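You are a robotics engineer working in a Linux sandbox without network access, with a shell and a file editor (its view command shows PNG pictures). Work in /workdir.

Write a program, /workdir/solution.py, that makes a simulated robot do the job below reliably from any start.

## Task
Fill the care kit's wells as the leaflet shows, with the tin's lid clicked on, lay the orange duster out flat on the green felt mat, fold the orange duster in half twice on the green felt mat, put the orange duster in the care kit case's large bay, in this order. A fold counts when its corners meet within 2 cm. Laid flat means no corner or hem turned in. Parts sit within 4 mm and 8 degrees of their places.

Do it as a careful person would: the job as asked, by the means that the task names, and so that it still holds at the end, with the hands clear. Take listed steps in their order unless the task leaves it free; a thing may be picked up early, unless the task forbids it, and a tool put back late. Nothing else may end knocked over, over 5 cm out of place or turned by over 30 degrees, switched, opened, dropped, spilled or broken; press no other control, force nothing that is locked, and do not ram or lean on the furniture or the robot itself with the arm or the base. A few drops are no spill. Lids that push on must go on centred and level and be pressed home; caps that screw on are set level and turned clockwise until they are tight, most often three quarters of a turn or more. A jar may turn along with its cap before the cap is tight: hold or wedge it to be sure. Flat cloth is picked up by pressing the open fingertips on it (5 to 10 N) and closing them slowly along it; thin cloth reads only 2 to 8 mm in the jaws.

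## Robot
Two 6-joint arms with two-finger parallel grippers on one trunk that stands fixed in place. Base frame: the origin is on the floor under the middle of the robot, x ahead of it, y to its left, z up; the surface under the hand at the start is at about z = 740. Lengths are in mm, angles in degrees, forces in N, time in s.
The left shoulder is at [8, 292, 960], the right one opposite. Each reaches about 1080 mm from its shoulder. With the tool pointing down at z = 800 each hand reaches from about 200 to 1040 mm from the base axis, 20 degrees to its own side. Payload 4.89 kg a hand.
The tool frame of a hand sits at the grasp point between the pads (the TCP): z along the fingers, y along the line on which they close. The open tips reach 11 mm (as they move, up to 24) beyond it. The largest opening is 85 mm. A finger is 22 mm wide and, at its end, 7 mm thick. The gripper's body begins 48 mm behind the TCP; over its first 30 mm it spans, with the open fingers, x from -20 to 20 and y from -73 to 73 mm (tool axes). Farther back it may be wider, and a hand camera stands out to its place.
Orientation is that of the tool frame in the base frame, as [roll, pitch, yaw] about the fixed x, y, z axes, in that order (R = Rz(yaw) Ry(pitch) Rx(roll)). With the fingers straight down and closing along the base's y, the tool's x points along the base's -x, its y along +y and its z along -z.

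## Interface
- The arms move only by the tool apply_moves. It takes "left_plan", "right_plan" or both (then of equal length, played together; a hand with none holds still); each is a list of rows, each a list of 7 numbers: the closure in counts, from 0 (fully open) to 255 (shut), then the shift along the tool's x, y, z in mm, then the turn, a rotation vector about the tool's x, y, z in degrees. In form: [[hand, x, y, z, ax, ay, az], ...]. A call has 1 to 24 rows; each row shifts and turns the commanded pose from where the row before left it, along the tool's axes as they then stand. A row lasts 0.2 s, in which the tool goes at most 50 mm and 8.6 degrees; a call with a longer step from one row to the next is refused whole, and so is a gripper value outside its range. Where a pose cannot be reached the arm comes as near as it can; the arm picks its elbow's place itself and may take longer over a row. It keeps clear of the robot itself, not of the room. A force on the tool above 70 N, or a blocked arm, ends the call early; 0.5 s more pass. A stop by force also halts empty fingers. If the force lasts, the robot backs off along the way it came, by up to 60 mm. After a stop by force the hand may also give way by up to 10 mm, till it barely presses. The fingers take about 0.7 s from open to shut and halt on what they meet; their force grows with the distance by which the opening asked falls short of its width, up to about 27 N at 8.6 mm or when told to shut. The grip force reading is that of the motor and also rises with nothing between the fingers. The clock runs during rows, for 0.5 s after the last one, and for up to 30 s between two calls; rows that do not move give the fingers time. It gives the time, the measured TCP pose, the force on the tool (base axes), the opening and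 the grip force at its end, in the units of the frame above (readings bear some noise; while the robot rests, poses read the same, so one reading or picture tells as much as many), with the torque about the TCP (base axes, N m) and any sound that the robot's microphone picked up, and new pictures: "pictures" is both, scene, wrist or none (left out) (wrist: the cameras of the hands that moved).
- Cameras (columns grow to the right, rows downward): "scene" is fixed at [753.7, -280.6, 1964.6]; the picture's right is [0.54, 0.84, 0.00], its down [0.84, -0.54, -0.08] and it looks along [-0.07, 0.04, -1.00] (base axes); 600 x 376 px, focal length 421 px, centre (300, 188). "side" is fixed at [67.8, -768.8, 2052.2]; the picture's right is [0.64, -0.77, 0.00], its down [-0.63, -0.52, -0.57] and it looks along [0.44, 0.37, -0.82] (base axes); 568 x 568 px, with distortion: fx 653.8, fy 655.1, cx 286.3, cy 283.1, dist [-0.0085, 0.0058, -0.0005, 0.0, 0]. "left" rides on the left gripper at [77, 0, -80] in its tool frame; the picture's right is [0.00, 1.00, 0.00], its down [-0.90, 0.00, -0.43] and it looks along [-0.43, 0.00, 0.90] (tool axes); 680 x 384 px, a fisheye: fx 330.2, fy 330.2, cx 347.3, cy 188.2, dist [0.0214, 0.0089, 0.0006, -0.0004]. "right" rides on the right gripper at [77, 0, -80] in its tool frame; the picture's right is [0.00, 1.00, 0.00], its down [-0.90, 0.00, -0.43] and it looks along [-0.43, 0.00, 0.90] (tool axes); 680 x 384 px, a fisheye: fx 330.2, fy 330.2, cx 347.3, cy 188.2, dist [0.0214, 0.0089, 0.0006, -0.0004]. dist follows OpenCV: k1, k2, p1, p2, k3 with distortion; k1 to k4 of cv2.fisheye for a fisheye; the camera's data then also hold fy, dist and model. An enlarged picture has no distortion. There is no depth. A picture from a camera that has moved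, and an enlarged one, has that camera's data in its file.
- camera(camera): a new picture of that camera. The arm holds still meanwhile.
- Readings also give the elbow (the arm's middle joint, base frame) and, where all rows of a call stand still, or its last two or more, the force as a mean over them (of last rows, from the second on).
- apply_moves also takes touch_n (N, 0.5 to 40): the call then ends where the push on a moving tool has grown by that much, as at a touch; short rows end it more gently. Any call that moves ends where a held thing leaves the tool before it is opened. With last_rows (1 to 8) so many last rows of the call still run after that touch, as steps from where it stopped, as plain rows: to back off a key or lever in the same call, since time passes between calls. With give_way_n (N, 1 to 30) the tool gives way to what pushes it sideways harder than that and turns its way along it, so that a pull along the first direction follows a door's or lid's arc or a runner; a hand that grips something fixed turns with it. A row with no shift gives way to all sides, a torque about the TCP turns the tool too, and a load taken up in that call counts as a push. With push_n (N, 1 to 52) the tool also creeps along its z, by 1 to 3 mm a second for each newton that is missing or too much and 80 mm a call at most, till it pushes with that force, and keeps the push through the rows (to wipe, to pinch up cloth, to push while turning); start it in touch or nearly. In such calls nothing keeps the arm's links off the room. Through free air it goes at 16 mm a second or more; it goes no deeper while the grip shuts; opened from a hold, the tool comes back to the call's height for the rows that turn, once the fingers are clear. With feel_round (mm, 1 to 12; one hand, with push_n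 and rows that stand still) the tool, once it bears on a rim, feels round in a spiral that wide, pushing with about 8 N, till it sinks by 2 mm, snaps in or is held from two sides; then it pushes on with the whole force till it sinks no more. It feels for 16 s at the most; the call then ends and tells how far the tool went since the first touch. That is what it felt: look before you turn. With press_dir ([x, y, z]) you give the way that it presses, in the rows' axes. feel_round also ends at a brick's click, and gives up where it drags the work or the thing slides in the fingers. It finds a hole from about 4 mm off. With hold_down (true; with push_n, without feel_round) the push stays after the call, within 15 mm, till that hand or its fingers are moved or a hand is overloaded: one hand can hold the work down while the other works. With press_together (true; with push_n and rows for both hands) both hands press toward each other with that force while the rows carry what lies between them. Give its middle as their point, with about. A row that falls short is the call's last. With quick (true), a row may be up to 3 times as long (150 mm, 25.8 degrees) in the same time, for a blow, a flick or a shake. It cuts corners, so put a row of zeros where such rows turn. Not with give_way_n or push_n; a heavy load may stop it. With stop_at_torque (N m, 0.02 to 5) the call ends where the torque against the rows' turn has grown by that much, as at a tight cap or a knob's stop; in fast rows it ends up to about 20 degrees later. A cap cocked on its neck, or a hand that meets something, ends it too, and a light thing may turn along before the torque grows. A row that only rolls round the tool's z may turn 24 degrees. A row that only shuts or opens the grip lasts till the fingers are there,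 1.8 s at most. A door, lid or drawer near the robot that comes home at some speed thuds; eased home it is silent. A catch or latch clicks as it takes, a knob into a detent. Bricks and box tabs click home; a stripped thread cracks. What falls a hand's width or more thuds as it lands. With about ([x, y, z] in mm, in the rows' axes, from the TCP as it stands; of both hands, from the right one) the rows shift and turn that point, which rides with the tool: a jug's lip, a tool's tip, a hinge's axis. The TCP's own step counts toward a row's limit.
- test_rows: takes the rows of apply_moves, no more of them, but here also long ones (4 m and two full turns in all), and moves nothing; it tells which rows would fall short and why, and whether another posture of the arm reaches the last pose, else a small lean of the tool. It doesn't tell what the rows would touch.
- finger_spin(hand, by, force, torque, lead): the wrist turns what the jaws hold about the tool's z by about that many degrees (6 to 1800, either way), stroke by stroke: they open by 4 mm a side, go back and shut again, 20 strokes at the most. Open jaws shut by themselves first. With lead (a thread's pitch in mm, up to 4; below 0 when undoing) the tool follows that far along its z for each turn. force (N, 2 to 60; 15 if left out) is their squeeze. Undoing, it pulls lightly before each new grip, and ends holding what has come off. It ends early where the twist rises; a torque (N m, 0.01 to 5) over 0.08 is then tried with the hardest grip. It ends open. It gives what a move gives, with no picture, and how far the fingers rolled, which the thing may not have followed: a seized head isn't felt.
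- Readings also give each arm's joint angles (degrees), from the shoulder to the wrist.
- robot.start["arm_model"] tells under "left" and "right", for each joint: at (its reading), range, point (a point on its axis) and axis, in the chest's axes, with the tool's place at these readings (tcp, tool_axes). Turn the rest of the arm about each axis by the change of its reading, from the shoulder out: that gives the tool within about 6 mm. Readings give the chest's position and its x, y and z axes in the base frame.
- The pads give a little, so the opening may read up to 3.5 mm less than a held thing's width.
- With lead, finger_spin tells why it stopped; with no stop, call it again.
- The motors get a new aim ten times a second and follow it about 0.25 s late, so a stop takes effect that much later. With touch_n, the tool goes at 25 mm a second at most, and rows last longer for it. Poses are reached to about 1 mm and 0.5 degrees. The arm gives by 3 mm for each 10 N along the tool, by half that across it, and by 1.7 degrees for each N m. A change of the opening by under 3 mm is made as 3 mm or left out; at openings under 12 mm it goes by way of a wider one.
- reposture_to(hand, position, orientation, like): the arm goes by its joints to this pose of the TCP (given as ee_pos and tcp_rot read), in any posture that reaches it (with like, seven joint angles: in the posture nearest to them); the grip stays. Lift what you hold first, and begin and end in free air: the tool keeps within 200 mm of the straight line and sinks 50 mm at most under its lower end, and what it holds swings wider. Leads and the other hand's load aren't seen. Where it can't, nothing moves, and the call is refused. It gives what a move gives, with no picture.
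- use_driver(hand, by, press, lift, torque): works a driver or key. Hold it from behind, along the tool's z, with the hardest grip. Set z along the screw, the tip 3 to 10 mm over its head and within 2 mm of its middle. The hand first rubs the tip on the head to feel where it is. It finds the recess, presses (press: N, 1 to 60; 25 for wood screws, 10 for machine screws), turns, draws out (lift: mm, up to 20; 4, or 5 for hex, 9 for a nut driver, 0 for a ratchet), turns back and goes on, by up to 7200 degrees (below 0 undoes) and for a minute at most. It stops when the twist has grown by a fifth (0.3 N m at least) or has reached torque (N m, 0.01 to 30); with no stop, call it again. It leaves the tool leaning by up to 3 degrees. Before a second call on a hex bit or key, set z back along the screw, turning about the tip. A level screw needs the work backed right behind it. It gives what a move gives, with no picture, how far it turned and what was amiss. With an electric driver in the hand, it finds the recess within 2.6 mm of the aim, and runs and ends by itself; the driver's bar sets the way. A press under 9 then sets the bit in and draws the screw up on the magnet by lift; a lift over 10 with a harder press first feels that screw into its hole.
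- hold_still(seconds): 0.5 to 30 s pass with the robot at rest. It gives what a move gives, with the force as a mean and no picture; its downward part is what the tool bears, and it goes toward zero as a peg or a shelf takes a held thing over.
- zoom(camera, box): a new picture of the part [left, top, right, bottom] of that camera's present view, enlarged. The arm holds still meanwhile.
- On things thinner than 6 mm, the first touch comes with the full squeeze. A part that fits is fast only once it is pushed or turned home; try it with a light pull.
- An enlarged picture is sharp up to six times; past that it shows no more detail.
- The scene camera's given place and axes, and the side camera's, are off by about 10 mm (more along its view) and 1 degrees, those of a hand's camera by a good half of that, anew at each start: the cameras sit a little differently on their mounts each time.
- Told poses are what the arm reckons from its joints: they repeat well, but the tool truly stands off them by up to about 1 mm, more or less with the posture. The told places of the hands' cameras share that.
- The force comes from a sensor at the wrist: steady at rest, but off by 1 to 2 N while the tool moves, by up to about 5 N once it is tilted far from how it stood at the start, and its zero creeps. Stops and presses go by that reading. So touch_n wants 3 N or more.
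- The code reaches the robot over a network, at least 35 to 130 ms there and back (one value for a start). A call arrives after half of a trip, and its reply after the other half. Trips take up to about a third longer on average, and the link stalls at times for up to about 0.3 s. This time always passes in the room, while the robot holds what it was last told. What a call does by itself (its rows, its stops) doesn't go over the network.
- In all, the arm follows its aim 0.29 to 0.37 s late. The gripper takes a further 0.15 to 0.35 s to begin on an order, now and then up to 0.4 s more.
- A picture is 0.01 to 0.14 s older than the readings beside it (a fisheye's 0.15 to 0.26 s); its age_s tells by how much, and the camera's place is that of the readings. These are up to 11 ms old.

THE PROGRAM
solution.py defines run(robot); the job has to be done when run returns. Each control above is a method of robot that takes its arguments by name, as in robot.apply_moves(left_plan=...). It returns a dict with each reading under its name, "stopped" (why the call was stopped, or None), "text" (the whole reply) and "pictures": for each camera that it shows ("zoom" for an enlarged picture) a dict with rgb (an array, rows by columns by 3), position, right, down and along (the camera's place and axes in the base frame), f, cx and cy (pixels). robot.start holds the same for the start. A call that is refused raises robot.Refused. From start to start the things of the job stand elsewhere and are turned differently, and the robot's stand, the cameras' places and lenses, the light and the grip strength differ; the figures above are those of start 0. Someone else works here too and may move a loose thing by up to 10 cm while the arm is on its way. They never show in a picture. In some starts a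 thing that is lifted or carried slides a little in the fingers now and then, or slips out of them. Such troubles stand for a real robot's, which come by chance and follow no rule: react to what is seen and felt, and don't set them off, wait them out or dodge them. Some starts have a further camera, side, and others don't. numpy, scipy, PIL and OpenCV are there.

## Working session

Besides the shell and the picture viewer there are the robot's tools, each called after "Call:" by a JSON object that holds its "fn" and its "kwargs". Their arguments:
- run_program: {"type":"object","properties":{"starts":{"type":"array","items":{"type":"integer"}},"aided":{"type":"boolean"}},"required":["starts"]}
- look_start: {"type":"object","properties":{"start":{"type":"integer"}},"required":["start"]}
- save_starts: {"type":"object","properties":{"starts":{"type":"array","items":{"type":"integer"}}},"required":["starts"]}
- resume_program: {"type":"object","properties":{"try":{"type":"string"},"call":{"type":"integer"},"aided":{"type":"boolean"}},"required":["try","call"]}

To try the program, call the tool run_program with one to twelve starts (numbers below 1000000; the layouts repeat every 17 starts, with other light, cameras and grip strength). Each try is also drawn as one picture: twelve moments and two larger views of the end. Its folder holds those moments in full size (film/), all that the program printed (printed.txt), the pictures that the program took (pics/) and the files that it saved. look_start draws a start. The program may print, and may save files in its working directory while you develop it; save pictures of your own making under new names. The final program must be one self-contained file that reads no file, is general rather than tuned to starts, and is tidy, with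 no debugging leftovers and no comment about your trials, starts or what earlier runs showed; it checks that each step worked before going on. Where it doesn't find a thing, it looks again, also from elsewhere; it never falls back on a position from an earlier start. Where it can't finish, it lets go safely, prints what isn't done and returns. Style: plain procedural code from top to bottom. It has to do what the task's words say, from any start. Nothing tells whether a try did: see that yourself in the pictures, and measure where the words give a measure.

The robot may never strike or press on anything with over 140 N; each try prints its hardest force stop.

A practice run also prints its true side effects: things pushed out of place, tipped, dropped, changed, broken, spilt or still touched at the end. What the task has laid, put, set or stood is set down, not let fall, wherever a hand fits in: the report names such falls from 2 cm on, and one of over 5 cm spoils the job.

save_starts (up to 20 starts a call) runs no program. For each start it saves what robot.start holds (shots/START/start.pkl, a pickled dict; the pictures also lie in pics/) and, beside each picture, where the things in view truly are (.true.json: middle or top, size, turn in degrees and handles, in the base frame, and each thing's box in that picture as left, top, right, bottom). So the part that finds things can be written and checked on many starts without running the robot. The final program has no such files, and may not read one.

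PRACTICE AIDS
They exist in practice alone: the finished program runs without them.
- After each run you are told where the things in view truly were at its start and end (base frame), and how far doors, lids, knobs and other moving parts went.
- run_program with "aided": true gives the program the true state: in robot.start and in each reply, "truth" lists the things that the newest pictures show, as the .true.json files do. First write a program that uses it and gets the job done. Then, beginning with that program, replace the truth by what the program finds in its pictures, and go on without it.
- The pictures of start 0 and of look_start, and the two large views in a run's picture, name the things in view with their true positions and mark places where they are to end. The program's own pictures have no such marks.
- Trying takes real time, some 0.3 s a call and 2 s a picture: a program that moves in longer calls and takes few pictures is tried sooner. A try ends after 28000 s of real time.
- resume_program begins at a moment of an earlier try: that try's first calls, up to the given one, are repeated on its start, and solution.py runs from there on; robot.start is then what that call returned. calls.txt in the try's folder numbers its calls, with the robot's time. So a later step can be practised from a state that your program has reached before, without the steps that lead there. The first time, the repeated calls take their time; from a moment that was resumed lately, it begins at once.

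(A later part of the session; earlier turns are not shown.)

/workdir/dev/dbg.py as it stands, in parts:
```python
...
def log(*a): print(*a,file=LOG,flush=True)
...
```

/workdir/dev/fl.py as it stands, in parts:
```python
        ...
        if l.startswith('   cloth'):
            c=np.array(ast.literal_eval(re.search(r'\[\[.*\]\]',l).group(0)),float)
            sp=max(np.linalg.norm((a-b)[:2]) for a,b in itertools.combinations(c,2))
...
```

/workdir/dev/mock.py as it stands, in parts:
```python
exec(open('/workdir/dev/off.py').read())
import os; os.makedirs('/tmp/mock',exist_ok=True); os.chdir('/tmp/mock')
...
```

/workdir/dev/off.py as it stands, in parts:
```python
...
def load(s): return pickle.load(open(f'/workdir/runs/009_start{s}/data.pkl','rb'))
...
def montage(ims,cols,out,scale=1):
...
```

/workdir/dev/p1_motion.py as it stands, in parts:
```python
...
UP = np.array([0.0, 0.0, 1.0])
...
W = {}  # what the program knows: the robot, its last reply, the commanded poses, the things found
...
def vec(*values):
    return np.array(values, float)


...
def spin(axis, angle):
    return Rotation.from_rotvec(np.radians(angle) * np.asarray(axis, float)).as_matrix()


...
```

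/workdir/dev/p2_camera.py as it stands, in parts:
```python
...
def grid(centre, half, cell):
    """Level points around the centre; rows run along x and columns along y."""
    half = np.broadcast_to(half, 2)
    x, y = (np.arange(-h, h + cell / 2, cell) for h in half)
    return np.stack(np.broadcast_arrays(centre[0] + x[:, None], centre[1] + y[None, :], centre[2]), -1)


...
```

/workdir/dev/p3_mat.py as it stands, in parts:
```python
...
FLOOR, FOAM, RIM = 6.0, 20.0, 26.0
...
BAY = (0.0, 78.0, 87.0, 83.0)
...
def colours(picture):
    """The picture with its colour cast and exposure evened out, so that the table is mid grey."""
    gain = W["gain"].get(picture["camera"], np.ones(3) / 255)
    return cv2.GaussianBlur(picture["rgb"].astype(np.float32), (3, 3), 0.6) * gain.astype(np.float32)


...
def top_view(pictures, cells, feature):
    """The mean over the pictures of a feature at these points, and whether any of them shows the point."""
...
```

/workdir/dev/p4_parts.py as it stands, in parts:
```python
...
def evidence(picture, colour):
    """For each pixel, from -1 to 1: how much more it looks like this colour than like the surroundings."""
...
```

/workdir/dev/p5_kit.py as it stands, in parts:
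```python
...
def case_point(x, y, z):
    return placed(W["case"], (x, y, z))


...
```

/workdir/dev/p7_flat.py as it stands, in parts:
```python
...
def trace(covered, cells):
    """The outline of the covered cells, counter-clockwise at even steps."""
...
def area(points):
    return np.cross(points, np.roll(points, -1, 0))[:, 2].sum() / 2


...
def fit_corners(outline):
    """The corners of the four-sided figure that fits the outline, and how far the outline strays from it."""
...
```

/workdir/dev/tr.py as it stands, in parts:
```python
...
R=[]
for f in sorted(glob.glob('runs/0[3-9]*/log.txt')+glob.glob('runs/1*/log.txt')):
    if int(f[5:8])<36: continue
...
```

View /workdir/pics/a.png

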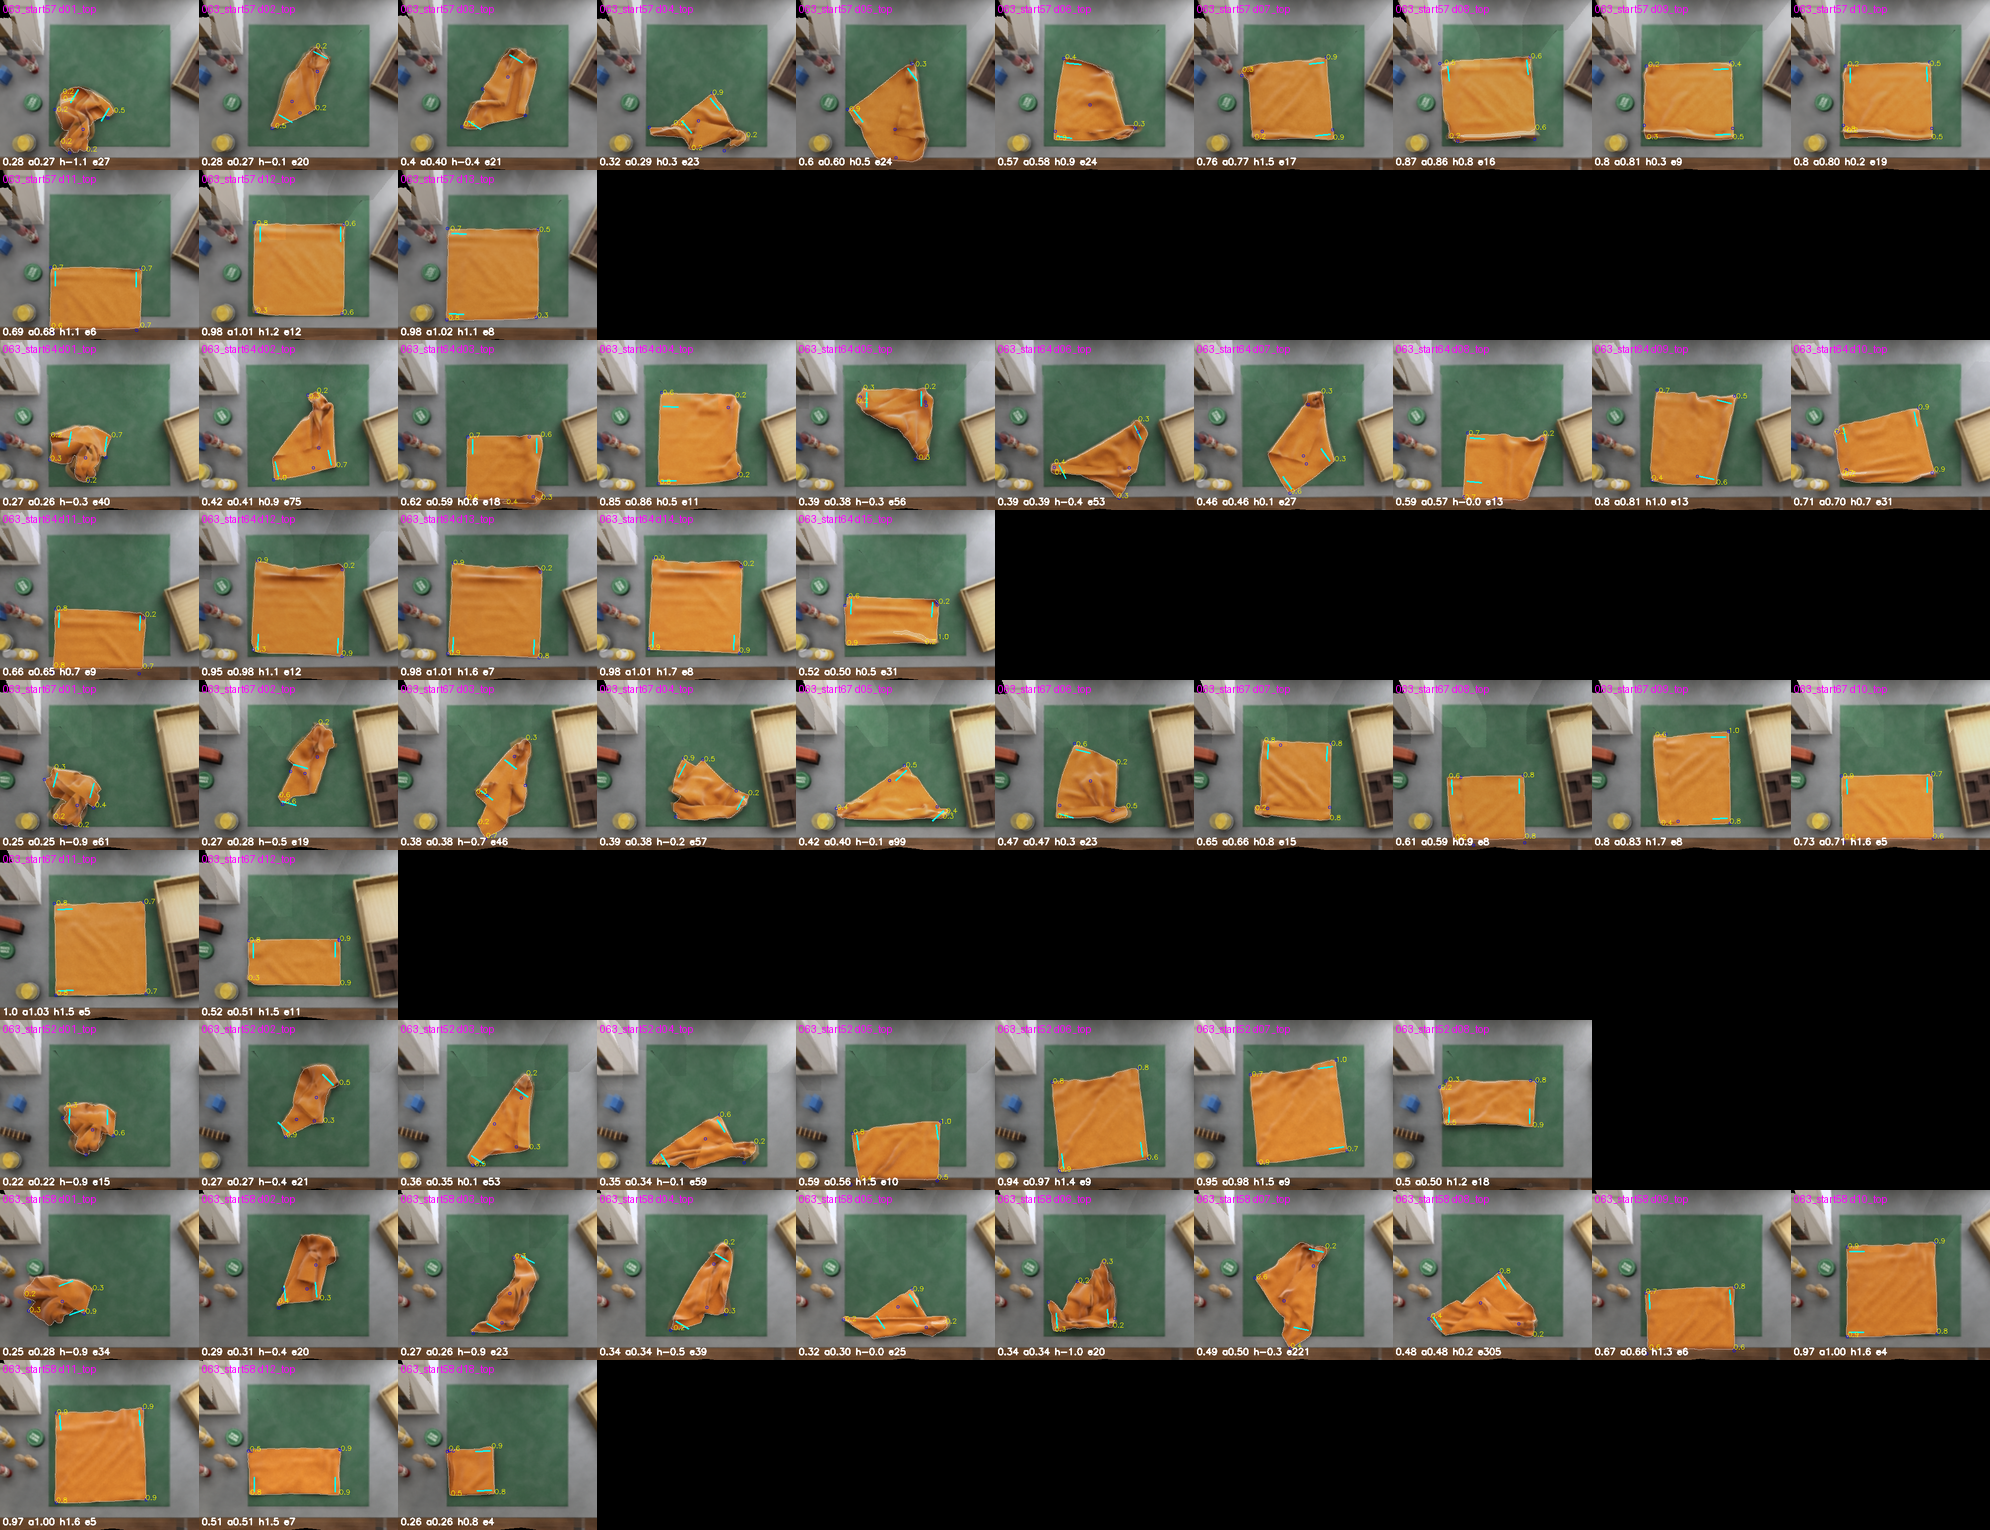

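```bash
cd /workdir; python3 - <<'E'
import re,glob
o=[]
for d in sorted(glob.glob('runs/056*')+glob.glob('runs/063*')):
    L=open(d+'/log.txt').read().splitlines(); prev=None
    for i,l in enumerate(L):
        if 'flat?' in l: prev=float(l.split()[3])
        if '] stretch' in l: taut=float(l.split()[6])
        if '] ahead' in l:
            a=int(l.split()[3]); nx=[x for x in L[i:] if 'flat?' in x]
            if nx and a<27000: o.append((a,prev,round(taut),float(nx[0].split()[3])))
print(sorted(o))
E
cat > /tmp/k.py <<'E'
exec(open('/workdir/dev/off.py').read())
import glob,re,ast
ims=[]
for d in sorted(glob.glob('/workdir/runs/05[6-9]*')+glob.glob('/workdir/runs/06[0-3]*')):
    P=[]
    for f in sorted(glob.glob(d+'/keep*.pkl')):
        tag,_,p,w,_,ps=pickle.load(open(f,'rb'))
        if tag=='bay': P.append(p); W.update({k:v for k,v in w.items() if v is not None})
    if len(P)<2: continue
    P=P[:2]
    bay=case_point(*BAY[:2],FLOOR+8); cells=grid(bay,130,2.0)
    red=[top_view([p],cells,redness)[0] for p in P]
    ev=top_view(P,cells,lambda p:evidence(p,'duster')>0)[0]>0.6
    rgb=np.dstack([top_view(P,cells,lambda p:colours(p)[...,k])[0] for k in range(3)])
    m=np.mean(red,0)
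    if (m>0.2).sum()<500: continue
    L=open(d+'/log.txt').read().splitlines(); e=[l for l in L if 'cloth end' in l][0]
    c=np.array(ast.literal_eval(re.search(r'\[\[.*\]\]',e).group(0)),float); sp=max(np.linalg.norm(a-b) for a in c for b in c)
    loc=((cells-W['case'][:3])@spin(UP,W['case'][3]))[...,:2]-BAY[:2]
    inner=(np.abs(loc)<30).all(-1); level=np.median(m[inner])
    floor=np.percentile(m[(np.abs(loc)<78).all(-1)],5)
    mask=ndimage.binary_opening(m>0.72*level,iterations=3); lab,n=ndimage.label(mask); mask=ndimage.binary_fill_holes(lab==1+np.argmax(np.bincount(lab.ravel())[1:]))
    o=trace(mask,cells); k,a=fit_corners(o); box=np.sort(cv2.minAreaRect(o[:,:2].astype(np.float32))[1])
    lo=((o-W['case'][:3])@spin(UP,W['case'][3]))[:,:2]-BAY[:2]
    print(d[14:],'spread',round(sp),'level',round(float(level),2),round(float(floor),2),'box',box.round(),'area',round(area(o)/136**2,2),'fill',round(area(o)/box.prod(),2),'astray',round(a),'margin',(vec(*BAY[2:])-np.abs(lo).max(0)).round())
    im=np.clip(rgb*255,0,255).astype(np.uint8).copy()
    for q in o: im[int(round((q[0]-cells[0,0,0])/2)),int(round((q[1]-cells[0,0,1])/2))]=(0,0,255)
    cv2.putText(im,str(round(sp)),(2,12),0,0.45,(255,255,255),1)
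    ims.append(im)
montage(ims,8,'a.png',1.8)
E
python3 /tmp/k.py
```

```text
[(80, 0.33, 260, 0.26), (192, 0.38, 308, 0.4), (1824, 0.38, 313, 0.39), (3200, 0.45, 255, 0.38), (3520, 0.4, 265, 0.29), (3584, 0.34, 259, 0.3), (3680, 0.37, 274, 0.34), (4080, 0.45, 256, 0.28), (4112, 0.34, 246, 0.41), (4256, 0.35, 272, 0.34), (6096, 0.38, 234, 0.37), (7008, 0.32, 114, 0.24), (7616, 0.5, 265, 0.48), (7632, 0.33, 238, 0.44), (9632, 0.43, 201, 0.34), (9872, 0.38, 179, 0.39), (9936, 0.34, 261, 0.36), (11040, 0.4, 183, 0.47), (11904, 0.31, 89, 0.26), (14864, 0.32, 115, 0.35), (15664, 0.3, 113, 0.34), (16128, 0.6, 209, 0.58), (16160, 0.38, 128, 0.38), (16208, 0.39, 115, 0.32), (16256, 0.81, 239, 0.7), (16336, 0.44, 243, 0.57), (16720, 0.41, 116, 0.43), (17120, 0.47, 220, 0.66), (18240, 0.77, 243, 0.86), (18256, 0.32, 119, 0.35), (18688, 0.34, 173, 0.49), (18832, 0.32, 117, 0.41), (19088, 0.69, 231, 0.69), (21584, 0.86, 240, 0.81), (21936, 0.58, 227, 0.77), (22400, 0.65, 254, 0.75), (24992, 0.63, 241, 1.02), (25296, 0.34, 216, 0.97), (25328, 0.66, 182, 0.83), (25504, 0.93, 251, 0.93), (25520, 0.75, 247, 1.04), (25968, 1.04, 248, 1.04), (26672, 0.8, 234, 1.01), (26864, 0.37, 115, 0.53)]
056_start0 spread 82 level 0.21 0.08 box [148. 152.] area 1.07 fill 0.88 astray 12 margin [ -1. -24.]
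056_start1 spread 135 level 0.18 0.06 box [131. 186.] area 0.93 fill 0.7 astray 24 margin [-40.  -5.]
056_start10 spread 12 level 0.19 0.06 box [130. 137.] area 0.87 fill 0.9 astray 14 margin [ 6. -2.]
056_start15 spread 39 level 0.23 0.08 box [143. 154.] area 1.03 fill 0.87 astray 25 margin [-3.  4.]
056_start16 spread 21 level 0.18 0.06 box [136. 143.] area 0.95 fill 0.91 astray 30 margin [11. 11.]
056_start19 spread 22 level 0.21 0.08 box [140. 142.] area 0.95 fill 0.88 astray 14 margin [17.  8.]
056_start6 spread 65 level 0.19 0.08 box [146. 161.] area 1.13 fill 0.89 astray 20 margin [-7. 10.]
056_start7 spread 32 level 0.2 0.08 box [147. 151.] area 1.02 fill 0.85 astray 19 margin [10.  2.]
057_start27 spread 43 level 0.19 0.06 box [148. 202.] area 0.96 fill 0.59 astray 17 margin [  1. -24.]
058_start10 spread 22 level 0.18 0.06 box [137. 140.] area 0.99 fill 0.95 astray 6 margin [ 8. 11.]
059_start10 spread 181 level 0.23 0.07 box [114. 196.] area 0.74 fill 0.61 astray 589 margin [-53.  19.]
060_start10 spread 74 level 0.2 0.07 box [137. 165.] area 0.97 fill 0.79 astray 23 margin [-5. -0.]
061_start10 spread 266 level 0.23 0.07 box [153. 154.] area 0.76 fill 0.6 astray 788 margin [-13. -25.]
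062_start10 spread 27 level 0.2 0.07 box [135. 150.] area 1.01 fill 0.91 astray 14 margin [-3. 11.]
063_start58 spread 20 level 0.17 0.07 box [135. 140.] area 0.94 fill 0.92 astray 4 margin [13.  7.]
063_start63 spread 19 level 0.21 0.08 box [136. 141.] area 0.94 fill 0.91 astray 30 margin [15.  7.]
063_start66 spread 28 level 0.23 0.07 box [146. 149.] area 0.96 fill 0.82 astray 19 margin [7. 1.]
```

View /workdir/pics/a.png

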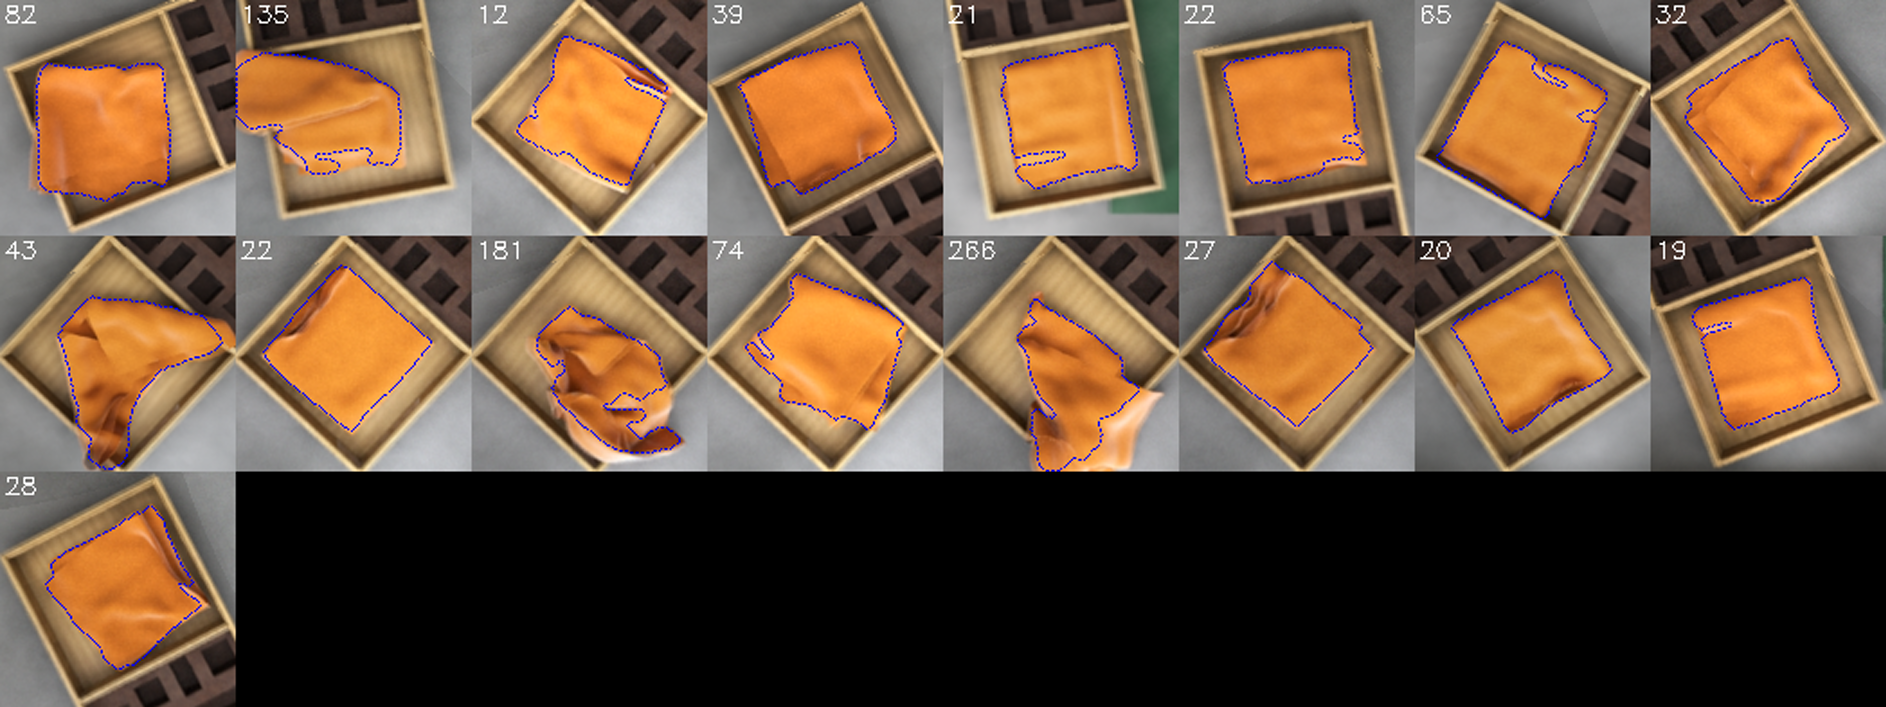

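```bash
cd /workdir/dev; wc -l p*.py dbg.py *.py | sort -u | head -50; cat build.sh; cat p1_motion.py
```

```text
     8 redo.py
     9 z1.py
    10 x10.py
    11 x8.py
    11 x9.py
    13 mont.py
    13 s1.py
    13 x7.py
    14 p9_main.py
    14 x5.py
    15 f1.py
    16 fl.py
    16 y1.py
    17 z2.py
    18 y9.py
    18 z9.py
    19 rows.py
    19 z4.py
    19 z8.py
    22 c1.py
    22 x3.py
    23 y3.py
    23 z7.py
    25 x2.py
    26 y5.py
    27 basic.py
    28 off.py
    28 x11.py
    28 y2.py
    29 x6.py
    29 y4.py
    30 x1.py
    31 mock.py
    31 x4.py
    36 e2.py
    39 tr.py
    39 z5.py
    46 z6.py
    50 y6.py
    50 z3.py
    61 y8.py
    70 y7.py
    77 e1.py
    78 xc.py
    91 dbg.py
   119 p2_camera.py
   152 p8_fold.py
   155 p3_mat.py
   213 p4_parts.py
   214 p1_motion.py
#!/bin/bash
# usage: build.sh main.py [more]  -> solution.py with debug helpers
cd /workdir/dev
cat p[0-9]*.py dbg.py "$@" > ../solution.py
python3 -m py_compile ../solution.py
import itertools

import cv2
import numpy as np
from scipy import ndimage
from scipy.optimize import least_squares
from scipy.spatial import cKDTree
from scipy.spatial.transform import Rotation

HANDS = ("left", "right")
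UP = np.array([0.0, 0.0, 1.0])
ARM_LENGTH, WRIST_ASIDE, WRIST_AHEAD, TOOL_LENGTH = 817.0, 134.0, 100.0, 242.0
W = {}  # what the program knows: the robot, its last reply, the commanded poses, the things found


class Unfinished(Exception):
    """A step that can't be done."""


# ---------------------------------------------------------------- geometry

def vec(*values):
    return np.array(values, float)


def at_height(point, z):
    return vec(point[0], point[1], z)


def unit(v):
    return v / max(np.linalg.norm(v), 1e-9)


def heading(angle):
    return vec(np.cos(np.radians(angle)), np.sin(np.radians(angle)), 0)


def bearing(v):
    return float(np.degrees(np.arctan2(v[1], v[0])))


def wrap(angle, period=360.0):
    return (angle + period / 2) % period - period / 2


def spin(axis, angle):
    return Rotation.from_rotvec(np.radians(angle) * np.asarray(axis, float)).as_matrix()


def down(yaw, pitch=0.0):
    """Tool axes: fingers down, closing across the heading yaw, tips swung toward it by pitch."""
    return spin(UP, yaw) @ np.diag([-1.0, 1.0, -1.0]) @ spin((0, 1, 0), -pitch)


def angle_between(a, b):
    return float(np.degrees(Rotation.from_matrix(a.T @ b).magnitude()))


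# ---------------------------------------------------------------- arms

def other(hand):
    return HANDS[hand == "left"]


def pose(hand):
    reply = W["reply"]
    rot = Rotation.from_euler("xyz", reply[hand + "_tcp_rot"], degrees=True)
    return np.array(reply[hand + "_ee_pos"], float), rot.as_matrix()


def gap(hand):
    return W["reply"][hand + "_finger_gap"]


def force(hand):
    return np.array(W["reply"][hand + "_ft_force"], float)


def joints(hand):
    return np.array(W["reply"][hand + "_joint angles"], float)


def counts(opening):
    return float(np.interp(opening, [0, 4, 18.5, 32.4, 45.2, 58.4, 72.4, 85], [255, 241, 200, 160, 120, 80, 40, 0]))


def tip_length(opening):
    """How far the fingertips reach beyond the TCP at this opening."""
    return float(np.interp(opening, [18, 32, 45, 58, 72, 85], [24, 23.1, 21.5, 19, 15.2, 10.6]))


def azimuth(hand, wrist):
    """Heading of the arm's plane when its wrist is at this place."""
    out = wrist - W["base"][hand]
    aside = np.degrees(np.arcsin(min(1.0, WRIST_ASIDE / np.hypot(out[0], out[1]))))
    return bearing(out) + (aside if hand == "left" else -aside)


def slack(hand, point, axes):
    """By how many mm the arm could stretch farther than this pose needs."""
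    wrist = point - TOOL_LENGTH * axes[:, 2]
    ahead = heading(azimuth(hand, wrist))
    out = wrist - WRIST_AHEAD * unit(np.cross(axes[:, 2], np.cross(UP, ahead))) - W["base"][hand]
    return ARM_LENGTH - np.hypot(out @ ahead, out[2])


def leant(hand, point, axes, spare=14):
    """These tool axes, leant outward as far as the arm needs to get to this point."""
    across = np.cross(heading(azimuth(hand, point)), UP)
    for lean in np.arange(0, 61, 1.0):
        if slack(hand, point, spin(across, lean) @ axes) > spare:
            break
    return spin(across, lean) @ axes


def reaching(hand, point, yaw, pitch=0.0):
    return leant(hand, point, down(yaw, pitch))


def lean_of(axes):
    return float(np.degrees(np.arccos(np.clip(-axes[2, 2], -1, 1))))


def yaw_and_lean(hand, point, axes):
    """Splits tool axes into a yaw within the wrist's range and a lean (rotation vector)."""
    lean = unit(np.cross(-UP, axes[:, 2])) * lean_of(axes)
    level = Rotation.from_rotvec(-lean, degrees=True).as_matrix() @ axes
    middle = azimuth(hand, point - TOOL_LENGTH * axes[:, 2])
    return middle + wrap(bearing(-level[:, 0]) - middle), lean


def yaw_of(hand):
    return yaw_and_lean(hand, *W["aim"][hand])[0]


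def begin(robot):
    W.update(robot=robot, reply=robot.start, mount={}, gain={}, case=np.zeros(4), filled=[], parts={}, clicks=0, tin=0.0, duster=np.zeros((0, 3)))
    W["in the way"], W["duster moves"] = np.zeros((0, 3)), 0
    chest = np.array(robot.start["chest position"], float)
    W["base"] = {hand: chest + robot.start["arm_model"][hand]["point"][0] for hand in HANDS}
    W["aim"] = {hand: pose(hand) for hand in HANDS}
    W["grip"] = {hand: 0.0 if gap(hand) > 30 else 255.0 for hand in HANDS}


def play(paths, within=6.0, **options):
    """Sends each hand through its list of poses, one row apiece. Returns why it stopped, or None.

    A hand that ends farther than within from its pose has fallen short."""
    while next(iter(paths.values())):
        plans = {}
        for hand, path in paths.items():
            rows = []
            for point, axes in path[:24]:
                was_point, was_axes = W["aim"][hand]
                turn = Rotation.from_matrix(was_axes.T @ axes).as_rotvec(degrees=True)
                rows.append([W["grip"][hand], *(was_axes.T @ (point - was_point)).tolist(), *turn.tolist()])
                W["aim"][hand] = (point, axes)
            plans[hand + "_plan"] = rows
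        W["reply"] = W["robot"].apply_moves(**plans, **options)
        stopped, done = W["reply"]["stopped"], 24
        W["clicks"] += any("heard" in line and ("snap" in line or "click" in line) for line in W["reply"]["text"].splitlines())
        for hand, path in paths.items():
            (point, axes), (aim_point, aim_axes) = pose(hand), W["aim"][hand]
            miss, tilt = np.linalg.norm(point - aim_point), angle_between(axes, aim_axes)
            if stopped or "push_n" in options or "give_way_n" in options:
                W["aim"][hand] = (point, axes)
            elif miss > 6 or tilt > 3:
                note("SHORT", hand, point - W["mat"], point - aim_point, tilt, [l for l in W["reply"]["text"].splitlines() if "short" in l][:3])
                W["aim"][hand], done = (point, axes), 23 if len(path) > 24 else 24
                stopped = "fell short" if miss > within or tilt > min(within / 2, 8) else None
        if stopped:
            return stopped
        paths = {hand: path[done:] for hand, path in paths.items()}
    return None


def glide(ways, step=48.0, turn=8.3, rest=0, **options):
    """Moves the hands together through their waypoints, in rows of at most step mm and turn degrees."""
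    paths = {hand: [] for hand in ways}
    last = {hand: W["aim"][hand] for hand in ways}
    for leg in range(len(next(iter(ways.values())))):
        legs, rows = {}, 1
        for hand in ways:
            (p0, r0), (p1, r1) = last[hand], ways[hand][leg]
            (yaw0, lean0), (yaw1, lean1) = yaw_and_lean(hand, p0, r0), yaw_and_lean(hand, p1, r1)
            legs[hand] = (p0, p1 - p0, yaw0, yaw1 - yaw0, lean0, lean1 - lean0)
            swing = np.linalg.norm(lean1 - lean0)
            tilted = np.sin(np.radians(max(np.linalg.norm(lean0), np.linalg.norm(lean1))))
            swing = np.hypot(swing, abs(yaw1 - yaw0) + swing * tilted)
            rows = max(rows, int(np.ceil(max(np.linalg.norm(p1 - p0) / step, swing / turn))))
            last[hand] = (p1, r1)
        for hand, (point, travel, yaw, roll, lean, swing) in legs.items():
            for share in np.arange(1, rows + 1) / rows:
                leaning = Rotation.from_rotvec(lean + share * swing, degrees=True).as_matrix()
                paths[hand].append((point + share * travel, leaning @ down(yaw + share * roll)))
    return play({hand: paths[hand] + [last[hand]] * rest for hand in ways}, **options)


def move(hand, point, axes=None, **options):
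    return glide({hand: [(np.array(point, float), W["aim"][hand][1] if axes is None else axes)]}, **options)


def shift(hand, by, **options):
    return move(hand, W["aim"][hand][0] + by, **options)


def go(hand, point, yaw=None, pitch=0.0, **options):
    return move(hand, point, reaching(hand, point, yaw_of(hand) if yaw is None else yaw, pitch), **options)


def set_jaws(hand, opening, rows=1):
    W["grip"][hand] = counts(opening)
    play({hand: [W["aim"][hand]] * rows})
    return gap(hand)
```

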